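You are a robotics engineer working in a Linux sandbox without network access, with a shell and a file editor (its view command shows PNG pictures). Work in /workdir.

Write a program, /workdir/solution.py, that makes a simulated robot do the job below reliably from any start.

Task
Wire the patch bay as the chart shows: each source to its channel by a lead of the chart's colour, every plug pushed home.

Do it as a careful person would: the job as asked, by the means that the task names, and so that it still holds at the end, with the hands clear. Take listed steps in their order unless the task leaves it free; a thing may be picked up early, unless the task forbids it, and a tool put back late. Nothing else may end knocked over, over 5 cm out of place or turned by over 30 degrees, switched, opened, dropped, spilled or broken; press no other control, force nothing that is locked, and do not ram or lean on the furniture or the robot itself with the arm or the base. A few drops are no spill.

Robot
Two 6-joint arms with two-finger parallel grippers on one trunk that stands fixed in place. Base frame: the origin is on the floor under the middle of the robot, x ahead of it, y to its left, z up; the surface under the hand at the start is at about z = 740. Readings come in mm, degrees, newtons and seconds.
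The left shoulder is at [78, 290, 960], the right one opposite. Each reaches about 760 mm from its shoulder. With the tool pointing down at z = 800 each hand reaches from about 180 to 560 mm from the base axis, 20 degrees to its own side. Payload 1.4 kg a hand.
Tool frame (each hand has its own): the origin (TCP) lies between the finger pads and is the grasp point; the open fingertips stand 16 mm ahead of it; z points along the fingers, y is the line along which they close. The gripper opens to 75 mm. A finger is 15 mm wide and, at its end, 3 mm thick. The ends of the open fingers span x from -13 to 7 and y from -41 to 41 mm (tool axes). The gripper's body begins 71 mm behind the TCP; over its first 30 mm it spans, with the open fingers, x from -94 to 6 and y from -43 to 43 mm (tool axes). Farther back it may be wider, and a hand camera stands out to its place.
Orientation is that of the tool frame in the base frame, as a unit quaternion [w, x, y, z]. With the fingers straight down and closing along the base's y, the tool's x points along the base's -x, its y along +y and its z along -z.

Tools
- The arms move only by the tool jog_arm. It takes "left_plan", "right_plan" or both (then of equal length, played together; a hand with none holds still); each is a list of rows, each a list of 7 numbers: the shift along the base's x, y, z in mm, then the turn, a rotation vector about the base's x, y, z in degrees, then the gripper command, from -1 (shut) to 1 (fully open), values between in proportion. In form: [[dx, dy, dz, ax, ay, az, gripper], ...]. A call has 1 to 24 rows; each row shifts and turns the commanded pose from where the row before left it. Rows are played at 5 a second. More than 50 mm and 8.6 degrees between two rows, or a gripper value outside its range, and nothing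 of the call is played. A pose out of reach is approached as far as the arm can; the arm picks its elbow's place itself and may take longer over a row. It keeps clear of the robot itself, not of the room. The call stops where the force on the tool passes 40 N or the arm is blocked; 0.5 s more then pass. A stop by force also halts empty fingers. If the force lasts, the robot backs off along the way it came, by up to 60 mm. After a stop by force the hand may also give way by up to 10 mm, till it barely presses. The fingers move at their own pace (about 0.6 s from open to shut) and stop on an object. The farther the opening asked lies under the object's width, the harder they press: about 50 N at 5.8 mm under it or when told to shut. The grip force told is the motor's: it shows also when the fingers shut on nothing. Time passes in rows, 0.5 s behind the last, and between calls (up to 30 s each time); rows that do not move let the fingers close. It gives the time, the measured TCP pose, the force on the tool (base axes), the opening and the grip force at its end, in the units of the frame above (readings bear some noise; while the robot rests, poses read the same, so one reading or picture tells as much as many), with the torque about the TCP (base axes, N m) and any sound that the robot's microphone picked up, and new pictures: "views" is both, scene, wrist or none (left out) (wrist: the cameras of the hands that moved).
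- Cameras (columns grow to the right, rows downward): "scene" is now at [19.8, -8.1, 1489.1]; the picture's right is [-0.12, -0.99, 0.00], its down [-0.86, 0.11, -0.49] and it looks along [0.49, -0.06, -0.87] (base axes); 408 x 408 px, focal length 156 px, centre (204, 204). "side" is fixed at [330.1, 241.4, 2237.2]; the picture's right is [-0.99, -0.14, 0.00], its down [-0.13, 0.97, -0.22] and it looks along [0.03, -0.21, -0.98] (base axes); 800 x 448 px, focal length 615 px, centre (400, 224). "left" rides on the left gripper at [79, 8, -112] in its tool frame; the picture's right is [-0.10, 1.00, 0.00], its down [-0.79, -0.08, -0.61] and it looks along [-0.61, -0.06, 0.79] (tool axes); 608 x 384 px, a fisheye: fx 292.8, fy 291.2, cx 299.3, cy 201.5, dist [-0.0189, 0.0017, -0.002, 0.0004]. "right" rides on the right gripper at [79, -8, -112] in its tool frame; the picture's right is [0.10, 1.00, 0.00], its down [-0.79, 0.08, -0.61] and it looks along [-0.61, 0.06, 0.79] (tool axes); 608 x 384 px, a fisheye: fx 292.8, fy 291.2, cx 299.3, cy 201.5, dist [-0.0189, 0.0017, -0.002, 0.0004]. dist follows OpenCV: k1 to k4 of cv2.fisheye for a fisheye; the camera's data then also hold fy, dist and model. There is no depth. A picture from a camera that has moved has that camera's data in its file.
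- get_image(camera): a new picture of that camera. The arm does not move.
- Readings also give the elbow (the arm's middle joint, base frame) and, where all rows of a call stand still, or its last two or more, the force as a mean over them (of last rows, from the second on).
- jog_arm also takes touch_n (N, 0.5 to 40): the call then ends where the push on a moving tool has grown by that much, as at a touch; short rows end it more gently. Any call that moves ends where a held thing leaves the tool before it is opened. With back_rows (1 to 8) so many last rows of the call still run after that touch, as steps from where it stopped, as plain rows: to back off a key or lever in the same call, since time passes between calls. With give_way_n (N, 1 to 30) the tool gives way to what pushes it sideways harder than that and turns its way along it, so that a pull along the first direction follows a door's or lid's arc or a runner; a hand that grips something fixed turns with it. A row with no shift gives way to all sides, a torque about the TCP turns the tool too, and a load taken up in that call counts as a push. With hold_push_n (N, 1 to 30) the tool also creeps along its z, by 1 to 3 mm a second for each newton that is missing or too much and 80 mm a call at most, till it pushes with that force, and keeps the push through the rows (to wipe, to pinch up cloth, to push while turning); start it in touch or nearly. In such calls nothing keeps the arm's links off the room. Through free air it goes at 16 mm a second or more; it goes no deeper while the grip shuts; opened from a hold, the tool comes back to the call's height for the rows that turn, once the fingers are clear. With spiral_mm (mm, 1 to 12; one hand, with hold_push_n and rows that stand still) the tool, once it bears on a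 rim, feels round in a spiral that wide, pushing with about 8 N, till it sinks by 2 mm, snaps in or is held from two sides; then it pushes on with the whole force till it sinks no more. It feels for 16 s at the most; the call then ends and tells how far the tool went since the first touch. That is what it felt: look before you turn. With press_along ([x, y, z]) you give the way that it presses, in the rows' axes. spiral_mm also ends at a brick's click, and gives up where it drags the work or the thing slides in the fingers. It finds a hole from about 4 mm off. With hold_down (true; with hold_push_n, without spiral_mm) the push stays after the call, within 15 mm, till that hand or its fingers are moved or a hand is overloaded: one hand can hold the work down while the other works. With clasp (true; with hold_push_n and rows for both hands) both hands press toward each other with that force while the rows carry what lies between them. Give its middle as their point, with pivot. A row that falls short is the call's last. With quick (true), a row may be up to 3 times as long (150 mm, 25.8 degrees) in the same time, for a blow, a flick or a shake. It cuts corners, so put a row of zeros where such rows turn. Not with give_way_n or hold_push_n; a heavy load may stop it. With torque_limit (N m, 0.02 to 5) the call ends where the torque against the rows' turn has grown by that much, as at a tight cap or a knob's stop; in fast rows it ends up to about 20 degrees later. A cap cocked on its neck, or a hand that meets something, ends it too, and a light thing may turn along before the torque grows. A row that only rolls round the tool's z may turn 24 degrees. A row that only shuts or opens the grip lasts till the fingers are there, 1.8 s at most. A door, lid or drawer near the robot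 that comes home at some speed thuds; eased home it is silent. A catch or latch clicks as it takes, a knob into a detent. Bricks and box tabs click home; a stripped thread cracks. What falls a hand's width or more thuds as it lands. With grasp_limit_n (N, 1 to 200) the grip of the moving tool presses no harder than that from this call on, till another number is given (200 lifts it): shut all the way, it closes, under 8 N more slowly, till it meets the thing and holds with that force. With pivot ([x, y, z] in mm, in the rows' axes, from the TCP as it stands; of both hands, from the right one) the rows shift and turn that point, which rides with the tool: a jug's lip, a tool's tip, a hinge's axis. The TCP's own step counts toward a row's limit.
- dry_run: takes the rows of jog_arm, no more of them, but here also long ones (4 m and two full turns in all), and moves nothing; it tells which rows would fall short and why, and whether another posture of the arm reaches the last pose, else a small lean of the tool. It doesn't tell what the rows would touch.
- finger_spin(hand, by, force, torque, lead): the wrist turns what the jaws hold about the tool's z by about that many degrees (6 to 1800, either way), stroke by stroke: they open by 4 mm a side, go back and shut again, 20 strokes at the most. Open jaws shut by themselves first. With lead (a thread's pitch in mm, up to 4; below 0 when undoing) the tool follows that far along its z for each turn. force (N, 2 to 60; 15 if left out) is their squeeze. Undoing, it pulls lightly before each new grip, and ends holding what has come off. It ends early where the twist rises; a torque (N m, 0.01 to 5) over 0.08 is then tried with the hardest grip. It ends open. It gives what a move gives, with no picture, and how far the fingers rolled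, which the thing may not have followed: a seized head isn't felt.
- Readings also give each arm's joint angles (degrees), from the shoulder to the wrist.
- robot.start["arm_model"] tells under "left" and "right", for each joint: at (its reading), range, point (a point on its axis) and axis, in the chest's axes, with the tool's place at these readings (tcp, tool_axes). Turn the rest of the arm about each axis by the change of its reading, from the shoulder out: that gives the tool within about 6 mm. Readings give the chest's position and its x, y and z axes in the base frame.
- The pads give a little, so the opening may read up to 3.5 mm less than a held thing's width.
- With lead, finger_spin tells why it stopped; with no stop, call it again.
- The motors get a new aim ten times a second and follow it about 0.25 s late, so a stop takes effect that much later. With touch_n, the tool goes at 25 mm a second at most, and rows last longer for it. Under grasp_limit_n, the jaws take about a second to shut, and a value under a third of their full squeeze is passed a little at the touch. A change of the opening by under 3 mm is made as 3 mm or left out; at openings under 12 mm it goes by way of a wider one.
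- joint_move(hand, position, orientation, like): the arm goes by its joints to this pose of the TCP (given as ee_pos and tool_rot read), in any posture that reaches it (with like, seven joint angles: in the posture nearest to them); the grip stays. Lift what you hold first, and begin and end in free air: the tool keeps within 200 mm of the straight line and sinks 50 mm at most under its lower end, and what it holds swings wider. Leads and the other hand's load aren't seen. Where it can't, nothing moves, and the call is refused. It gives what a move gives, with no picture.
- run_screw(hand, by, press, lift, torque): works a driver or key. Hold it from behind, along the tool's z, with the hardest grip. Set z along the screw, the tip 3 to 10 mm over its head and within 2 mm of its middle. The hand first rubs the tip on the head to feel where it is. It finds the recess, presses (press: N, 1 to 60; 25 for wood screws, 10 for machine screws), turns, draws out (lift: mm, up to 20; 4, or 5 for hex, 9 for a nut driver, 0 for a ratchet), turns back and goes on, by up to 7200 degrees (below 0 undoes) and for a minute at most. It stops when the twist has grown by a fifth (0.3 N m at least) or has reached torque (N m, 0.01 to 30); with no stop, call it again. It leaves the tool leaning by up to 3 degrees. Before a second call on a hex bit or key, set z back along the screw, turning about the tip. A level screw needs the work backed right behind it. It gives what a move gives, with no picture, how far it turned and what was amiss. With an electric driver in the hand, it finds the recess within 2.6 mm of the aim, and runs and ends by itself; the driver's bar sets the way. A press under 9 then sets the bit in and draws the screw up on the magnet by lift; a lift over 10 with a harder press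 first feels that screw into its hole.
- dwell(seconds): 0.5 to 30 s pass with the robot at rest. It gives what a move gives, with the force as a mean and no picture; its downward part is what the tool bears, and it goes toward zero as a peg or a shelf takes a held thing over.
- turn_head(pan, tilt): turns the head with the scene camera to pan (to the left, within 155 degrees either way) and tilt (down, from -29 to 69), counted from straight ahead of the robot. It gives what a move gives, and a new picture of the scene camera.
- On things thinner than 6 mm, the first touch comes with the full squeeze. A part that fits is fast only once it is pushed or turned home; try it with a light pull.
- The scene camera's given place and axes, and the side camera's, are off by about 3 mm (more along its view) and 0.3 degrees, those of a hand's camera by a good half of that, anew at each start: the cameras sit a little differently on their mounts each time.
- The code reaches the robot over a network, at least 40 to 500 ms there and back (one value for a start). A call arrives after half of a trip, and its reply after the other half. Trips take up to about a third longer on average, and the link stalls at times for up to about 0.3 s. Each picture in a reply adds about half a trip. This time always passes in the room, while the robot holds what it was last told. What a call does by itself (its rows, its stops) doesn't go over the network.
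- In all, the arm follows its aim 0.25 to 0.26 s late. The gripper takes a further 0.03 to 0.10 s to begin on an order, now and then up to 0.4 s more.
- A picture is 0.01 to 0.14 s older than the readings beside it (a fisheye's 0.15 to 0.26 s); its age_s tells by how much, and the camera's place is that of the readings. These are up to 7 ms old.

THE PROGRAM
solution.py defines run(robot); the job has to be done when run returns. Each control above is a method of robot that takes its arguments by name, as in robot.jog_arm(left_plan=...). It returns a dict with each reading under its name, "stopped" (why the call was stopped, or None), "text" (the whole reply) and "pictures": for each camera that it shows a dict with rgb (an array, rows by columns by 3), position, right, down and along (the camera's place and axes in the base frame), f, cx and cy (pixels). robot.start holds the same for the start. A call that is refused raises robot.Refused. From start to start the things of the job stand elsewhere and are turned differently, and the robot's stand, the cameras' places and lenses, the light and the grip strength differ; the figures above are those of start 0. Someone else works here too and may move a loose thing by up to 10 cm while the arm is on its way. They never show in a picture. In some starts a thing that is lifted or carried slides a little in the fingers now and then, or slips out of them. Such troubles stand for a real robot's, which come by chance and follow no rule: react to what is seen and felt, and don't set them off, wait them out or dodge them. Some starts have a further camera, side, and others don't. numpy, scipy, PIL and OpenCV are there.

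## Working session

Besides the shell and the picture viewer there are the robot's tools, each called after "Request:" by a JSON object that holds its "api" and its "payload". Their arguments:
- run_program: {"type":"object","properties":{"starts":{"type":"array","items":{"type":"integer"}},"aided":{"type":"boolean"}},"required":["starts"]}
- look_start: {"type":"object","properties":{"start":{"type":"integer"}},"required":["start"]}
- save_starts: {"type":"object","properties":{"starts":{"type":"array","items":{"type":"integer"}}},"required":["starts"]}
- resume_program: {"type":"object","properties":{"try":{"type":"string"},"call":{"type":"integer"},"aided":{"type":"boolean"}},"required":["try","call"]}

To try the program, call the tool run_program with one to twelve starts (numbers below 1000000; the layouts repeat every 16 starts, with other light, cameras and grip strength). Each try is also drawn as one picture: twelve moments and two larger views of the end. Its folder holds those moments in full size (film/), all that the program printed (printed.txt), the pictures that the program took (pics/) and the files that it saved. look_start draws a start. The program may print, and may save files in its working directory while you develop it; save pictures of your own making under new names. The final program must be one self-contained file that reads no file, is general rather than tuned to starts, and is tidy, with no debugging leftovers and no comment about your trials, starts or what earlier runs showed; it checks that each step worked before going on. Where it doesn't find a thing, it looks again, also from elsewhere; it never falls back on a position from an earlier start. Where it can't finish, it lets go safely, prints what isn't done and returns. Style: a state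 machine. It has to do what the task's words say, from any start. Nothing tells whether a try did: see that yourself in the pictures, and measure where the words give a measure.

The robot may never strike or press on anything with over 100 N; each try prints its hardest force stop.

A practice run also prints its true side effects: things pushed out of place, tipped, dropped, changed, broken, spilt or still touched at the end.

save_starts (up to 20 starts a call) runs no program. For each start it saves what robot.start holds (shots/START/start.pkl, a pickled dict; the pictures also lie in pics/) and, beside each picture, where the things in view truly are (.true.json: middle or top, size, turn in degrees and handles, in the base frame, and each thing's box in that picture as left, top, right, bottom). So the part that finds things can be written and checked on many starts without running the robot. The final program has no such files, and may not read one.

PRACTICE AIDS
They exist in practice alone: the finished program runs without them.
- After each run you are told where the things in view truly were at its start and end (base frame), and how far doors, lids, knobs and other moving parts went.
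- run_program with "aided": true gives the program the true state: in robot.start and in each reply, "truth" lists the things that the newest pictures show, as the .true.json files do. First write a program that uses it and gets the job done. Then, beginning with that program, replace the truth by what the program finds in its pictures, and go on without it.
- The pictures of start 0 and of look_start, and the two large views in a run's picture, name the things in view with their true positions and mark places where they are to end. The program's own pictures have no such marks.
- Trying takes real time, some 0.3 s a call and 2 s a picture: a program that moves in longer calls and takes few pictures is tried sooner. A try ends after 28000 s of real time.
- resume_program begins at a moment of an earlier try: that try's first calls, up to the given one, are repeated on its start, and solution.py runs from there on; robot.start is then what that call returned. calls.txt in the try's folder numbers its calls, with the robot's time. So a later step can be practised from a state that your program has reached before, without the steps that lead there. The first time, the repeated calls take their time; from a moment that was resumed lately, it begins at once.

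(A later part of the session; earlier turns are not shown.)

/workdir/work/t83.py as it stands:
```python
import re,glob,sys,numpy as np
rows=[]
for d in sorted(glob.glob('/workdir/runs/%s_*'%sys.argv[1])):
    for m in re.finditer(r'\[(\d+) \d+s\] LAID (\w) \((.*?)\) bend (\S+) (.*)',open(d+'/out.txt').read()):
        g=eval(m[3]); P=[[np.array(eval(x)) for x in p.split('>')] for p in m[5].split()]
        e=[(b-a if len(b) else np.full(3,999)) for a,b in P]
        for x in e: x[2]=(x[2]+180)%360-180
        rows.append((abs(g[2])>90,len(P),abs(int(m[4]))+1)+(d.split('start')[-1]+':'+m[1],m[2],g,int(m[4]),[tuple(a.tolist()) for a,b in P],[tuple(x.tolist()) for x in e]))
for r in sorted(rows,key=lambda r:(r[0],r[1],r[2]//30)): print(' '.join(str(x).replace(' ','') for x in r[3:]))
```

Request:
{"api": "run_program", "payload": {"starts": [0,2,3,4,5,6,7,9,10,11,12,15], "aided": true}}

```text
start 0: the program ran to its end; ended at 786 s after 267 calls; force stops 0; side effects: none; picture: runs/027_start0/film.png
truly, at the start (base frame, mm): red patch lead middle [504.0, 341.0, 743.0]; red patch plug middle [540.0, 241.0, 747.0], turned 129.0 degrees; red patch plug middle [501.0, 234.0, 747.0], turned 145.0 degrees; red patch lead middle [337.0, -376.0, 743.0]; red patch plug middle [333.0, -269.0, 747.0], turned 132.0 degrees; red patch plug middle [294.0, -278.0, 747.0], turned 159.0 degrees; red patch lead middle [636.0, -510.0, 743.0]; red patch plug middle [659.0, -406.0, 747.0], turned 117.0 degrees; red patch plug middle [620.0, -404.0, 747.0], turned 144.0 degrees; blue patch lead middle [337.0, 304.0, 743.0]; blue patch plug middle [335.0, 197.0, 747.0], turned 0.0 degrees; blue patch plug middle [296.0, 205.0, 747.0], turned 110.0 degrees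; blue patch lead middle [541.0, -471.0, 743.0]; blue patch plug middle [562.0, -367.0, 747.0], turned 15.0 degrees; blue patch plug middle [522.0, -366.0, 747.0], turned 108.0 degrees; blue patch lead middle [392.0, -82.0, 743.0]
truly, at the end (base frame, mm): red patch lead middle [504.0, 341.0, 743.0]; red patch plug middle [540.0, 241.0, 747.0], turned 129.0 degrees; red patch plug middle [501.0, 234.0, 747.0], turned 145.0 degrees; red patch lead middle [399.0, -120.0, 749.0]; red patch plug middle [424.0, -22.0, 755.0], turned 167.0 degrees; red patch plug middle [412.0, -13.0, 750.0], turned 152.0 degrees; red patch lead middle [636.0, -510.0, 743.0]; red patch plug middle [659.0, -406.0, 747.0], turned 117.0 degrees; red patch plug middle [620.0, -404.0, 747.0], turned 144.0 degrees; blue patch lead middle [317.0, -351.0, 747.0]; blue patch plug middle [415.0, -231.0, 747.0], turned -35.0 degrees; blue patch plug middle [327.0, -505.0, 747.0], turned -13.0 degrees; blue patch lead middle [319.0, 142.0, 748.0]; blue patch plug middle [369.0, 279.0, 747.0], turned -35.0 degrees; blue patch plug middle [412.0, 27.0, 747.0], turned -136.0 degrees; blue patch lead middle [318.0, -29.0, 749.0]
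267 Not done: source 1 lacks its red plug; channel 2 lacks its red plug; source 2 lacks its red plug; channel 4 lacks its red plug; source 3 lacks its red plug; channel 1 lacks its red plug; source 4 lack

start 2: the program ran to its end; ended at 774 s after 272 calls; force stops 1, the hardest at 40 N; side effects: none; picture: runs/027_start2/film.png
truly, at the start (base frame, mm): red patch lead middle [484.0, 257.0, 746.0]; red patch plug middle [518.0, 157.0, 747.0], turned -157.0 degrees; red patch plug middle [483.0, 156.0, 748.0], turned -163.0 degrees; red patch lead middle [344.0, -415.0, 743.0]; red patch plug middle [333.0, -308.0, 747.0], turned 178.0 degrees; red patch plug middle [295.0, -323.0, 747.0], turned 30.0 degrees; red patch lead middle [675.0, -512.0, 743.0]; red patch plug middle [644.0, -409.0, 747.0], turned 147.0 degrees; red patch plug middle [608.0, -428.0, 747.0], turned 173.0 degrees; blue patch lead middle [327.0, 243.0, 743.0]; blue patch plug middle [340.0, 137.0, 747.0], turned 94.0 degrees; blue patch plug middle [300.0, 140.0, 747.0], turned 142.0 degrees; blue patch lead middle [513.0, -564.0, 743.0]; blue patch plug middle [535.0, -459.0, 747.0], turned 14.0 degrees; blue patch plug middle [495.0, -459.0, 747.0], turned 108.0 degrees; blue patch lead middle [310.0, -149.0, 743.0]
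truly, at the end (base frame, mm): red patch lead middle [506.0, 267.0, 745.0]; red patch plug middle [600.0, 230.0, 747.0], turned 94.0 degrees; red patch plug middle [536.0, 169.0, 747.0], turned -169.0 degrees; red patch lead middle [214.0, -152.0, 729.0]; red patch plug middle [321.0, -151.0, 747.0], turned -70.0 degrees; red patch plug middle [292.0, -73.0, 747.0], turned -50.0 degrees; red patch lead middle [675.0, -512.0, 743.0]; red patch plug middle [644.0, -409.0, 747.0], turned 147.0 degrees; red patch plug middle [608.0, -428.0, 747.0], turned 173.0 degrees; blue patch lead middle [323.0, 123.0, 746.0]; blue patch plug middle [437.0, 39.0, 747.0], turned 63.0 degrees; blue patch plug middle [362.0, 259.0, 747.0], turned 152.0 degrees; blue patch lead middle [355.0, -437.0, 752.0]; blue patch plug middle [450.0, -359.0, 748.0], turned -68.0 degrees; blue patch plug middle [331.0, -328.0, 748.0], turned -30.0 degrees; blue patch lead middle [288.0, -158.0, 744.0]
219 SHIFT: the right arm: stopped in row 6 (right hand): the force on the tool passed its limit at 40 N (the readings are from after the stop); the commanded pose is now the measured one
272 Not done: source 1 lacks its red plug; channel 2 lacks its red plug; source 2 lacks its red plug; channel 4 lacks its red plug; source 3 lacks its red plug; channel 1 lacks its red plug; source 4 lack

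start 3: the program ran to its end; ended at 827 s after 305 calls; force stops 0; side effects: none; picture: runs/027_start3/film.png
truly, at the start (base frame, mm): red patch lead middle [514.0, 350.0, 743.0]; red patch plug middle [540.0, 247.0, 747.0], turned 50.0 degrees; red patch plug middle [500.0, 244.0, 747.0], turned 168.0 degrees; red patch lead middle [329.0, -291.0, 743.0]; red patch plug middle [369.0, -191.0, 747.0], turned 108.0 degrees; red patch plug middle [330.0, -184.0, 747.0], turned 135.0 degrees; red patch lead middle [625.0, -451.0, 743.0]; red patch plug middle [667.0, -352.0, 747.0], turned 106.0 degrees; red patch plug middle [628.0, -344.0, 747.0], turned 133.0 degrees; blue patch lead middle [385.0, 324.0, 743.0]; blue patch plug middle [382.0, 218.0, 747.0], turned -7.0 degrees; blue patch plug middle [343.0, 224.0, 747.0], turned 155.0 degrees; blue patch lead middle [542.0, -421.0, 743.0]; blue patch plug middle [553.0, -315.0, 747.0], turned 20.0 degrees; blue patch plug middle [514.0, -318.0, 747.0], turned 113.0 degrees; blue patch lead middle [334.0, -35.0, 743.0]
truly, at the end (base frame, mm): red patch lead middle [495.0, 355.0, 746.0]; red patch plug middle [454.0, 235.0, 747.0], turned 173.0 degrees; red patch plug middle [585.0, 282.0, 747.0], turned -153.0 degrees; red patch lead middle [344.0, -309.0, 744.0]; red patch plug middle [379.0, -471.0, 747.0], turned 175.0 degrees; red patch plug middle [377.0, -146.0, 747.0], turned 168.0 degrees; red patch lead middle [499.0, -481.0, 747.0]; red patch plug middle [427.0, -357.0, 747.0], turned -167.0 degrees; red patch plug middle [639.0, -459.0, 747.0], turned 123.0 degrees; blue patch lead middle [369.0, 321.0, 743.0]; blue patch plug middle [390.0, 213.0, 747.0],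 turned 176.0 degrees; blue patch plug middle [337.0, 220.0, 747.0], turned 170.0 degrees; blue patch lead middle [540.0, -421.0, 743.0]; blue patch plug middle [553.0, -315.0, 747.0], turned 18.0 degrees; blue patch plug middle [514.0, -318.0, 747.0], turned 14.0 degrees; blue patch lead middle [412.0, -141.0, 751.0]
30 SHIFT: the left arm can't lift the lead there
176 SHIFT: the left arm can't lift the lead there
305 Not done: source 1 lacks its red plug; channel 2 lacks its red plug; source 2 lacks its red plug; channel 4 lacks its red plug; source 3 lacks its red plug; channel 1 lacks its red plug; source 4 lack

start 4: the program ran to its end; ended at 859 s after 312 calls; force stops 0; side effects: none; picture: runs/027_start4/film.png
truly, at the start (base frame, mm): red patch lead middle [423.0, 119.0, 743.0]; red patch plug middle [427.0, 12.0, 747.0], turned 67.0 degrees; red patch plug middle [387.0, 19.0, 747.0], turned 137.0 degrees; red patch lead middle [302.0, -432.0, 743.0]; red patch plug middle [322.0, -327.0, 747.0], turned 119.0 degrees; red patch plug middle [282.0, -327.0, 747.0], turned 145.0 degrees; red patch lead middle [574.0, -537.0, 743.0]; red patch plug middle [627.0, -444.0, 747.0], turned 104.0 degrees; red patch plug middle [590.0, -431.0, 747.0], turned 112.0 degrees; blue patch lead middle [320.0, 231.0, 743.0]; blue patch plug middle [360.0, 132.0, 747.0], turned 23.0 degrees; blue patch plug middle [321.0, 124.0, 747.0], turned 133.0 degrees; blue patch lead middle [518.0, -530.0, 743.0]; blue patch plug middle [545.0, -427.0, 747.0], turned 10.0 degrees; blue patch plug middle [506.0, -424.0, 747.0], turned 108.0 degrees; blue patch lead middle [407.0, -241.0, 743.0]
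truly, at the end (base frame, mm): red patch lead middle [531.0, 318.0, 744.0]; red patch plug middle [600.0, 211.0, 747.0], turned -6.0 degrees; red patch plug middle [423.0, 245.0, 747.0], turned 128.0 degrees; red patch lead middle [302.0, -432.0, 743.0]; red patch plug middle [322.0, -327.0, 747.0], turned 162.0 degrees; red patch plug middle [282.0, -327.0, 747.0], turned 95.0 degrees; red patch lead middle [574.0, -537.0, 743.0]; red patch plug middle [627.0, -444.0, 747.0], turned 104.0 degrees; red patch plug middle [590.0, -431.0, 747.0], turned 112.0 degrees; blue patch lead middle [308.0, 7.0, 744.0]; blue patch plug middle [390.0, 133.0, 747.0], turned 138.0 degrees; blue patch plug middle [366.0, -131.0, 747.0], turned -145.0 degrees; blue patch lead middle [518.0, -530.0, 743.0]; blue patch plug middle [545.0, -427.0, 747.0], turned 10.0 degrees; blue patch plug middle [506.0, -424.0, 747.0], turned 83.0 degrees; blue patch lead middle [470.0, -433.0, 749.0]
312 Not done: source 1 lacks its red plug; channel 2 lacks its red plug; source 2 lacks its red plug; channel 4 lacks its red plug; source 3 lacks its red plug; channel 1 lacks its red plug; source 4 lack

start 5: the program ran to its end; ended at 898 s after 303 calls; force stops 0; side effects: none; picture: runs/027_start5/film.png
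truly, at the start (base frame, mm): red patch lead middle [510.0, 418.0, 743.0]; red patch plug middle [538.0, 315.0, 747.0], turned 124.0 degrees; red patch plug middle [498.0, 312.0, 747.0], turned 141.0 degrees; red patch lead middle [291.0, -333.0, 743.0]; red patch plug middle [333.0, -234.0, 747.0], turned 106.0 degrees; red patch plug middle [294.0, -226.0, 747.0], turned 133.0 degrees; red patch lead middle [663.0, -409.0, 743.0]; red patch plug middle [657.0, -302.0, 747.0], turned 133.0 degrees; red patch plug middle [618.0, -312.0, 747.0], turned 160.0 degrees; blue patch lead middle [343.0, 351.0, 743.0]; blue patch plug middle [356.0, 245.0, 747.0], turned 8.0 degrees; blue patch plug middle [316.0, 247.0, 747.0], turned 118.0 degrees; blue patch lead middle [539.0, -402.0, 743.0]; blue patch plug middle [560.0, -297.0, 747.0], turned 15.0 degrees; blue patch plug middle [520.0, -297.0, 747.0], turned 108.0 degrees; blue patch lead middle [395.0, -113.0, 743.0]
truly, at the end (base frame, mm): red patch lead middle [357.0, 315.0, 747.0]; red patch plug middle [457.0, 346.0, 747.0], turned -78.0 degrees; red patch plug middle [327.0, 414.0, 748.0], turned 41.0 degrees; red patch lead middle [312.0, -249.0, 743.0]; red patch plug middle [372.0, -398.0, 747.0], turned 23.0 degrees; red patch plug middle [341.0, -90.0, 750.0], turned 41.0 degrees; red patch lead middle [663.0, -409.0, 743.0]; red patch plug middle [657.0, -302.0, 747.0], turned 133.0 degrees; red patch plug middle [618.0, -312.0, 747.0], turned 160.0 degrees; blue patch lead middle [323.0, 271.0, 747.0]; blue patch plug middle [380.0, 157.0, 747.0], turned 32.0 degrees; blue patch plug middle [390.0, 389.0, 747.0], turned -36.0 degrees; blue patch lead middle [403.0, -315.0, 750.0]; blue patch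 plug middle [505.0, -279.0, 748.0], turned 141.0 degrees; blue patch plug middle [451.0, -411.0, 748.0], turned 67.0 degrees; blue patch lead middle [387.0, -118.0, 743.0]
303 Not done: source 1 lacks its red plug; channel 2 lacks its red plug; source 2 lacks its red plug; channel 4 lacks its red plug; source 3 lacks its red plug; channel 1 lacks its red plug; source 4 lack

start 6: the program ran to its end; ended at 846 s after 287 calls; force stops 0; side effects: none; picture: runs/027_start6/film.png
truly, at the start (base frame, mm): red patch lead middle [575.0, 193.0, 743.0]; red patch plug middle [595.0, 88.0, 747.0], turned 130.0 degrees; red patch plug middle [555.0, 88.0, 747.0], turned 128.0 degrees; red patch lead middle [440.0, -463.0, 743.0]; red patch plug middle [433.0, -354.0, 747.0], turned 34.0 degrees; red patch plug middle [395.0, -368.0, 747.0], turned -175.0 degrees; red patch lead middle [634.0, -577.0, 745.0]; red patch plug middle [704.0, -496.0, 747.0], turned 148.0 degrees; red patch plug middle [684.0, -486.0, 747.0], turned 142.0 degrees; blue patch lead middle [380.0, 142.0, 743.0]; blue patch plug middle [412.0, 40.0, 747.0], turned 18.0 degrees; blue patch plug middle [372.0, 35.0, 747.0], turned 128.0 degrees; blue patch lead middle [579.0, -607.0, 745.0]; blue patch plug middle [593.0, -505.0, 747.0], turned 5.0 degrees; blue patch plug middle [559.0, -499.0, 747.0], turned 1.0 degrees; blue patch lead middle [457.0, -175.0, 743.0]
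truly, at the end (base frame, mm): red patch lead middle [491.0, 92.0, 748.0]; red patch plug middle [456.0, 203.0, 748.0], turned 55.0 degrees; red patch plug middle [595.0, 166.0, 747.0], turned -43.0 degrees; red patch lead middle [358.0, -108.0, 747.0]; red patch plug middle [381.0, -266.0, 747.0], turned 20.0 degrees; red patch plug middle [435.0, 33.0, 747.0], turned 153.0 degrees; red patch lead middle [634.0, -577.0, 745.0]; red patch plug middle [704.0, -496.0, 747.0], turned 148.0 degrees; red patch plug middle [684.0, -486.0, 747.0], turned 141.0 degrees; blue patch lead middle [372.0, 18.0, 744.0]; blue patch plug middle [459.0, 153.0, 747.0], turned -37.0 degrees; blue patch plug middle [371.0, -143.0, 747.0], turned 0.0 degrees; blue patch lead middle [579.0, -607.0, 745.0]; blue patch plug middle [593.0, -505.0, 747.0], turned 5.0 degrees; blue patch plug middle [559.0, -499.0, 747.0], turned 1.0 degrees; blue patch lead middle [363.0, -454.0, 745.0]
287 Not done: source 1 lacks its red plug; channel 2 lacks its red plug; source 2 lacks its red plug; channel 4 lacks its red plug; source 3 lacks its red plug; channel 1 lacks its red plug; source 4 lack

start 7: the program ran to its end; ended at 624 s after 213 calls; force stops 0; side effects: none; picture: runs/027_start7/film.png
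truly, at the start (base frame, mm): red patch lead middle [544.0, 391.0, 744.0]; red patch plug middle [551.0, 282.0, 747.0], turned 53.0 degrees; red patch plug middle [518.0, 291.0, 747.0], turned -122.0 degrees; red patch lead middle [339.0, -335.0, 743.0]; red patch plug middle [374.0, -233.0, 747.0], turned 111.0 degrees; red patch plug middle [334.0, -227.0, 747.0], turned 137.0 degrees; red patch lead middle [673.0, -410.0, 743.0]; red patch plug middle [639.0, -308.0, 747.0], turned 148.0 degrees; red patch plug middle [604.0, -328.0, 747.0], turned 174.0 degrees; blue patch lead middle [268.0, 282.0, 743.0]; blue patch plug middle [333.0, 196.0, 747.0], turned -156.0 degrees; blue patch plug middle [297.0, 179.0, 747.0], turned -156.0 degrees; blue patch lead middle [535.0, -459.0, 743.0]; blue patch plug middle [554.0, -354.0, 747.0], turned 16.0 degrees; blue patch plug middle [514.0, -355.0, 747.0], turned 109.0 degrees; blue patch lead middle [347.0, -53.0, 743.0]
truly, at the end (base frame, mm): red patch lead middle [508.0, 331.0, 747.0]; red patch plug middle [636.0, 242.0, 748.0], turned -88.0 degrees; red patch plug middle [353.0, 316.0, 747.0], turned 93.0 degrees; red patch lead middle [428.0, -325.0, 754.0]; red patch plug middle [359.0, -453.0, 751.0], turned 117.0 degrees; red patch plug middle [353.0, -195.0, 747.0], turned 35.0 degrees; red patch lead middle [673.0, -410.0, 743.0]; red patch plug middle [639.0, -308.0, 747.0], turned 148.0 degrees; red patch plug middle [604.0, -328.0, 747.0], turned 174.0 degrees; blue patch lead middle [270.0, 282.0, 743.0]; blue patch plug middle [332.0, 195.0, 747.0], turned -155.0 degrees; blue patch plug middle [312.0, 188.0, 747.0], turned -149.0 degrees; blue patch lead middle [535.0, -459.0, 743.0];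 blue patch plug middle [554.0, -354.0, 747.0], turned 16.0 degrees; blue patch plug middle [514.0, -355.0, 747.0], turned 109.0 degrees; blue patch lead middle [347.0, -53.0, 743.0]
213 Not done: source 1 lacks its red plug; channel 2 lacks its red plug; source 2 lacks its red plug; channel 4 lacks its red plug; source 3 lacks its red plug; channel 1 lacks its red plug; source 4 lack

start 9: the program ran to its end; ended at 773 s after 295 calls; force stops 0; side effects: none; picture: runs/027_start9/film.png
truly, at the start (base frame, mm): red patch lead middle [531.0, 194.0, 743.0]; red patch plug middle [549.0, 89.0, 747.0], turned 118.0 degrees; red patch plug middle [509.0, 90.0, 747.0], turned 135.0 degrees; red patch lead middle [335.0, -464.0, 743.0]; red patch plug middle [332.0, -357.0, 747.0], turned 136.0 degrees; red patch plug middle [293.0, -365.0, 747.0], turned 144.0 degrees; red patch lead middle [641.0, -578.0, 743.0]; red patch plug middle [663.0, -473.0, 747.0], turned 118.0 degrees; red patch plug middle [623.0, -473.0, 747.0], turned 144.0 degrees; blue patch lead middle [417.0, 72.0, 743.0]; blue patch plug middle [412.0, -35.0, 747.0], turned -2.0 degrees; blue patch plug middle [373.0, -25.0, 747.0], turned 108.0 degrees; blue patch lead middle [527.0, -617.0, 743.0]; blue patch plug middle [564.0, -517.0, 747.0], turned 6.0 degrees; blue patch plug middle [524.0, -510.0, 747.0], turned 99.0 degrees; blue patch lead middle [375.0, -305.0, 743.0]
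truly, at the end (base frame, mm): red patch lead middle [531.0, 194.0, 743.0]; red patch plug middle [549.0, 89.0, 747.0], turned 118.0 degrees; red patch plug middle [509.0, 90.0, 747.0], turned 135.0 degrees; red patch lead middle [344.0, -368.0, 745.0]; red patch plug middle [349.0, -214.0, 747.0], turned -18.0 degrees; red patch plug middle [461.0, -467.0, 747.0], turned -131.0 degrees; red patch lead middle [641.0, -578.0, 743.0]; red patch plug middle [663.0, -473.0, 747.0], turned 118.0 degrees; red patch plug middle [623.0, -473.0, 747.0], turned 144.0 degrees; blue patch lead middle [409.0, -528.0, 749.0]; blue patch plug middle [508.0, -520.0, 750.0], turned 10.0 degrees; blue patch plug middle [429.0, -417.0, 748.0], turned 44.0 degrees; blue patch lead middle [283.0, 21.0, 745.0]; blue patch plug middle [358.0, -106.0, 747.0], turned -138.0 degrees; blue patch plug middle [360.0, 143.0, 747.0], turned 155.0 degrees; blue patch lead middle [365.0, -23.0, 747.0]
246 PICK: the yellow plug isn't where it was
295 Not done: source 1 lacks its red plug; channel 2 lacks its red plug; source 2 lacks its red plug; channel 4 lacks its red plug; source 3 lacks its red plug; channel 1 lacks its red plug; source 4 lack

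start 10: the program ran to its end; ended at 785 s after 275 calls; force stops 0; side effects: none; picture: runs/027_start10/film.png
truly, at the start (base frame, mm): red patch lead middle [524.0, 401.0, 747.0]; red patch plug middle [567.0, 307.0, 747.0], turned -151.0 degrees; red patch plug middle [528.0, 299.0, 748.0], turned -163.0 degrees; red patch lead middle [445.0, -248.0, 743.0]; red patch plug middle [452.0, -141.0, 747.0], turned 126.0 degrees; red patch plug middle [413.0, -146.0, 747.0], turned 132.0 degrees; red patch lead middle [663.0, -417.0, 743.0]; red patch plug middle [677.0, -310.0, 747.0], turned 23.0 degrees; red patch plug middle [645.0, -313.0, 747.0], turned 7.0 degrees; blue patch lead middle [379.0, 346.0, 745.0]; blue patch plug middle [384.0, 240.0, 747.0], turned 174.0 degrees; blue patch plug middle [353.0, 242.0, 747.0], turned 175.0 degrees; blue patch lead middle [575.0, -373.0, 743.0]; blue patch plug middle [595.0, -268.0, 747.0], turned 12.0 degrees; blue patch plug middle [555.0, -268.0, 747.0], turned 110.0 degrees; blue patch lead middle [399.0, -20.0, 743.0]
truly, at the end (base frame, mm): red patch lead middle [337.0, 191.0, 749.0]; red patch plug middle [336.0, 334.0, 747.0], turned -11.0 degrees; red patch plug middle [465.0, 120.0, 747.0], turned -115.0 degrees; red patch lead middle [343.0, -304.0, 746.0]; red patch plug middle [427.0, -405.0, 747.0], turned -124.0 degrees; red patch plug middle [440.0, -212.0, 747.0], turned -75.0 degrees; red patch lead middle [663.0, -417.0, 743.0]; red patch plug middle [677.0, -310.0, 747.0], turned 23.0 degrees; red patch plug middle [645.0, -313.0, 747.0], turned 7.0 degrees; blue patch lead middle [329.0, 82.0, 744.0]; blue patch plug middle [351.0, 233.0, 747.0], turned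 24.0 degrees; blue patch plug middle [426.0, -37.0, 747.0], turned 48.0 degrees; blue patch lead middle [459.0, -477.0, 744.0]; blue patch plug middle [465.0, -372.0, 747.0], turned -180.0 degrees; blue patch plug middle [535.0, -415.0, 747.0], turned -144.0 degrees; blue patch lead middle [312.0, 25.0, 744.0]
117 PICK: the blue plug isn't where it was
275 Not done: source 1 lacks its red plug; channel 2 lacks its red plug; source 2 lacks its red plug; channel 4 lacks its red plug; source 3 lacks its red plug; channel 1 lacks its red plug; source 4 lack

start 11: the program ran to its end; ended at 891 s after 326 calls; force stops 0; side effects: none; picture: runs/027_start11/film.png
truly, at the start (base frame, mm): red patch lead middle [541.0, 205.0, 743.0]; red patch plug middle [551.0, 99.0, 747.0], turned 115.0 degrees; red patch plug middle [511.0, 102.0, 747.0], turned 131.0 degrees; red patch lead middle [293.0, -464.0, 743.0]; red patch plug middle [354.0, -376.0, 747.0], turned 95.0 degrees; red patch plug middle [317.0, -360.0, 747.0], turned 121.0 degrees; red patch lead middle [681.0, -596.0, 743.0]; red patch plug middle [686.0, -489.0, 747.0], turned 127.0 degrees; red patch plug middle [647.0, -494.0, 747.0], turned 154.0 degrees; blue patch lead middle [382.0, 93.0, 747.0]; blue patch plug middle [384.0, -15.0, 747.0], turned 169.0 degrees; blue patch plug middle [345.0, -8.0, 747.0], turned 169.0 degrees; blue patch lead middle [549.0, -599.0, 743.0]; blue patch plug middle [566.0, -493.0, 747.0], turned 17.0 degrees; blue patch plug middle [526.0, -494.0, 747.0], turned 111.0 degrees; blue patch lead middle [395.0, -231.0, 743.0]
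truly, at the end (base frame, mm): red patch lead middle [487.0, 241.0, 744.0]; red patch plug middle [546.0, 126.0, 747.0], turned -14.0 degrees; red patch plug middle [362.0, 186.0, 747.0], turned -41.0 degrees; red patch lead middle [360.0, -438.0, 744.0]; red patch plug middle [371.0, -283.0, 747.0], turned -4.0 degrees; red patch plug middle [262.0, -555.0, 747.0], turned -25.0 degrees; red patch lead middle [681.0, -596.0, 743.0]; red patch plug middle [686.0, -489.0, 747.0], turned 127.0 degrees; red patch plug middle [647.0, -494.0, 747.0], turned 154.0 degrees; blue patch lead middle [307.0, -74.0, 747.0]; blue patch plug middle [426.0, 18.0, 749.0], turned -56.0 degrees; blue patch plug middle [312.0, -227.0, 747.0], turned -163.0 degrees; blue patch lead middle [549.0, -599.0, 743.0]; blue patch plug middle [566.0, -493.0, 747.0], turned 17.0 degrees; blue patch plug middle [526.0, -494.0, 747.0], turned 111.0 degrees; blue patch lead middle [348.0, 42.0, 752.0]
326 Not done: source 1 lacks its red plug; channel 2 lacks its red plug; source 2 lacks its red plug; channel 4 lacks its red plug; source 3 lacks its red plug; channel 1 lacks its red plug; source 4 lack

start 12: the program ran to its end; ended at 838 s after 312 calls; force stops 0; side effects: none; picture: runs/027_start12/film.png
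truly, at the start (base frame, mm): red patch lead middle [510.0, 365.0, 743.0]; red patch plug middle [539.0, 262.0, 747.0], turned 124.0 degrees; red patch plug middle [499.0, 259.0, 747.0], turned 141.0 degrees; red patch lead middle [393.0, -408.0, 743.0]; red patch plug middle [388.0, -301.0, 747.0], turned 150.0 degrees; red patch plug middle [349.0, -310.0, 747.0], turned 162.0 degrees; red patch lead middle [610.0, -446.0, 743.0]; red patch plug middle [623.0, -339.0, 747.0], turned 123.0 degrees; red patch plug middle [583.0, -342.0, 747.0], turned 149.0 degrees; blue patch lead middle [339.0, 335.0, 743.0]; blue patch plug middle [369.0, 232.0, 747.0], turned 18.0 degrees; blue patch plug middle [329.0, 228.0, 747.0], turned 127.0 degrees; blue patch lead middle [516.0, -431.0, 743.0]; blue patch plug middle [541.0, -327.0, 747.0], turned 13.0 degrees; blue patch plug middle [501.0, -325.0, 747.0], turned 106.0 degrees; blue patch lead middle [366.0, -78.0, 743.0]
truly, at the end (base frame, mm): red patch lead middle [376.0, 175.0, 746.0]; red patch plug middle [515.0, 185.0, 747.0], turned 86.0 degrees; red patch plug middle [339.0, 43.0, 748.0], turned -40.0 degrees; red patch lead middle [314.0, -315.0, 745.0]; red patch plug middle [341.0, -157.0, 747.0], turned -18.0 degrees; red patch plug middle [396.0, -452.0, 747.0], turned 40.0 degrees; red patch lead middle [610.0, -446.0, 743.0]; red patch plug middle [623.0, -339.0, 747.0], turned 123.0 degrees; red patch plug middle [583.0, -342.0, 747.0], turned 149.0 degrees; blue patch lead middle [381.0, 275.0, 744.0]; blue patch plug middle [405.0, 405.0, 747.0], turned 125.0 degrees; blue patch plug middle [511.0, 224.0, 747.0], turned 81.0 degrees; blue patch lead middle [427.0, -426.0, 753.0]; blue patch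 plug middle [423.0, -326.0, 747.0], turned -171.0 degrees; blue patch plug middle [514.0, -369.0, 747.0], turned 130.0 degrees; blue patch lead middle [366.0, -79.0, 743.0]
312 Not done: source 1 lacks its red plug; channel 2 lacks its red plug; source 2 lacks its red plug; channel 4 lacks its red plug; source 3 lacks its red plug; channel 1 lacks its red plug; source 4 lack

start 15: the program ran to its end; ended at 822 s after 281 calls; force stops 0; side effects: none; picture: runs/027_start15/film.png
truly, at the start (base frame, mm): red patch lead middle [403.0, 229.0, 743.0]; red patch plug middle [449.0, 132.0, 747.0], turned 135.0 degrees; red patch plug middle [410.0, 122.0, 747.0], turned 150.0 degrees; red patch lead middle [325.0, -327.0, 743.0]; red patch plug middle [355.0, -224.0, 747.0], turned 114.0 degrees; red patch plug middle [315.0, -220.0, 747.0], turned 140.0 degrees; red patch lead middle [674.0, -441.0, 743.0]; red patch plug middle [715.0, -342.0, 747.0], turned 107.0 degrees; red patch plug middle [675.0, -334.0, 747.0], turned 134.0 degrees; blue patch lead middle [328.0, 347.0, 743.0]; blue patch plug middle [360.0, 245.0, 747.0], turned 19.0 degrees; blue patch plug middle [321.0, 240.0, 747.0], turned 129.0 degrees; blue patch lead middle [516.0, -454.0, 743.0]; blue patch plug middle [538.0, -350.0, 747.0], turned 14.0 degrees; blue patch plug middle [498.0, -349.0, 747.0], turned 107.0 degrees; blue patch lead middle [409.0, -93.0, 743.0]
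truly, at the end (base frame, mm): red patch lead middle [290.0, 49.0, 744.0]; red patch plug middle [351.0, -76.0, 747.0], turned 36.0 degrees; red patch plug middle [390.0, 144.0, 750.0], turned 79.0 degrees; red patch lead middle [497.0, -314.0, 745.0]; red patch plug middle [461.0, -466.0, 751.0], turned 46.0 degrees; red patch plug middle [429.0, -170.0, 747.0], turned -155.0 degrees; red patch lead middle [315.0, -379.0, 744.0]; red patch plug middle [428.0, -348.0, 747.0], turned 114.0 degrees; red patch plug middle [349.0, -268.0, 747.0], turned -52.0 degrees; blue patch lead middle [318.0, 61.0, 749.0]; blue patch plug middle [359.0, 201.0, 749.0], turned 74.0 degrees; blue patch plug middle [412.0, -56.0, 748.0], turned -25.0 degrees; blue patch lead middle [439.0, -414.0, 745.0]; blue patch plug middle [537.0, -392.0, 747.0], turned 121.0 degrees; blue patch plug middle [514.0, -482.0, 749.0], turned -166.0 degrees; blue patch lead middle [304.0, -86.0, 747.0]
281 Not done: source 1 lacks its red plug; channel 2 lacks its red plug; source 2 lacks its red plug; channel 4 lacks its red plug; source 3 lacks its red plug; channel 1 lacks its red plug; source 4 lack
```

```bash
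cd /workdir && ls runs | tail -15 && wc -l src/* && python3 work/t83.py 027 | tail -30
```

```text
026_start6
026_start7
026_start9
027_start0
027_start10
027_start11
027_start12
027_start15
027_start2
027_start3
027_start4
027_start5
027_start6
027_start7
027_start9
   200 src/a_base.py
   371 src/b_arm.py
   125 src/c_plug.py
   161 src/d_bay.py
   169 src/e_table.py
    51 src/f_chart.py
   100 src/g_grip.py
   151 src/h_cell.py
   357 src/i_fitter.py
   285 src/j_plan.py
   387 src/k_job.py
  2357 total
4:199 l (20,0,0) 149 [(100,360,-75),(-94,360,-105)] [(7,4,1),(23,31,-29)]
5:49 l (48,0,0) -150 [(-95,90,-30),(-44,277,0)] [(2,0,-3),(-19,-18,15)]
5:229 r (48,0,-10) -150 [(-60,-420,-45),(37,-251,-15)] [(3,15,-24),(-34,-37,28)]
5:295 l (48,7,30) 149 [(-20,270,0),(-70,82,-30)] [(5,-9,8),(9,13,-17)]
6:141 l (48,0,0) -150 [(-114,360,-105),(79,359,-75)] [(1,10,-5),(-21,6,26)]
7:50 r (48,0,-10) -150 [(20,-270,45),(-148,-172,75)] [(-7,2,-7),(19,-22,13)]
7:169 l (48,7,20) -150 [(-95,149,0),(-145,337,30)] [(8,5,0),(24,-38,10)]
9:83 r (48,0,-20) -150 [(-114,-419,-45),(-17,-251,-15)] [(-1,5,-6),(-77,-64,35)]
10:85 l (48,0,0) -180 [(-19,270,-60),(112,346,-60)] [(4,1,-30),(-28,2,56)]
10:204 r (48,0,0) -179 [(-95,-120,15),(-55,-267,15)] [(3,2,0),(-35,117,-42)]
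10:268 r (20,0,0) -180 [(-19,-420,30),(-96,-287,30)] [(0,1,0),(18,-92,60)]
12:50 l (48,0,10) -180 [(-95,120,-15),(-55,267,-15)] [(5,-2,-6),(5,-39,17)]
12:207 r (20,0,0) -180 [(-20,-420,0),(-20,-267,0)] [(-4,1,-12),(-28,-80,58)]
15:273 r (48,-7,-30) -180 [(-135,-239,60),(-2,-316,59)] [(-8,4,-2),(-59,8,-26)]
2:49 l (48,0,0) -180 [(140,389,-45),(32,282,-45)] [(-9,-3,23),(21,49,-44)]
3:300 l (20,0,0) -180 [(100,330,-75),(-47,290,-75)] [(1,-7,10),(21,-11,-24)]
6:207 l (20,0,0) -179 [(-20,390,75),(127,350,75)] [(-8,-2,4),(-28,-9,-34)]
6:279 r (20,0,0) -180 [(-94,-180,15),(-55,-327,15)] [(0,8,11),(8,45,-18)]
10:146 l (20,0,-180) 0 [(-134,240,105),(-55,-57,-74)] [(7,1,-10),(-7,7,12)]
12:175 l (5,-7,170) 0 [(-135,30,-119),(18,296,60)] [(-1,0,20),(-5,-34,-22)]
7:140 r (5,0,170) 0 [(-60,-420,-90),(-59,-111,90)] [(5,-1,-36),(-34,-69,44)]
0:176 r (5,0,-180) -30 [(-135,-180,-90),(-56,112,60)] [(7,0,-5),(12,185,-154)]
11:192 r (5,0,-170) 30 [(-135,-390,-119),(-56,-97,90)] [(2,2,7),(-9,-18,9)]
3:167 r (20,0,-180) -30 [(-135,30,120),(-56,-262,-89)] [(-2,2,-5),(-42,7,-6)]
6:173 r (35,0,170) -30 [(-114,-30,-90),(-36,262,60)] [(17,2,0),(-43,6,15)]
4:173 l (5,0,-160) 60 [(-20,300,45),(-94,21,-75)] [(7,2,-11),(-48,-55,-176)]
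15:144 l (5,0,-180) 90 [(-135,240,60),(-66,-15,-30)] [(-2,-2,3),(-19,7,-15)]
5:174 l (5,-7,150) 120 [(-135,420,90),(66,303,30)] [(22,1,27),(-69,40,-26)]
2:134 r (5,0,-180) 150 [(-135,-210,75),(33,-307,45)] [(-6,9,-5),(-55,80,11)]
9:176 r (20,0,-180) -180 [(20,-360,45),(-87,-252,45)] [(7,21,-36),(40,10,38)]
```

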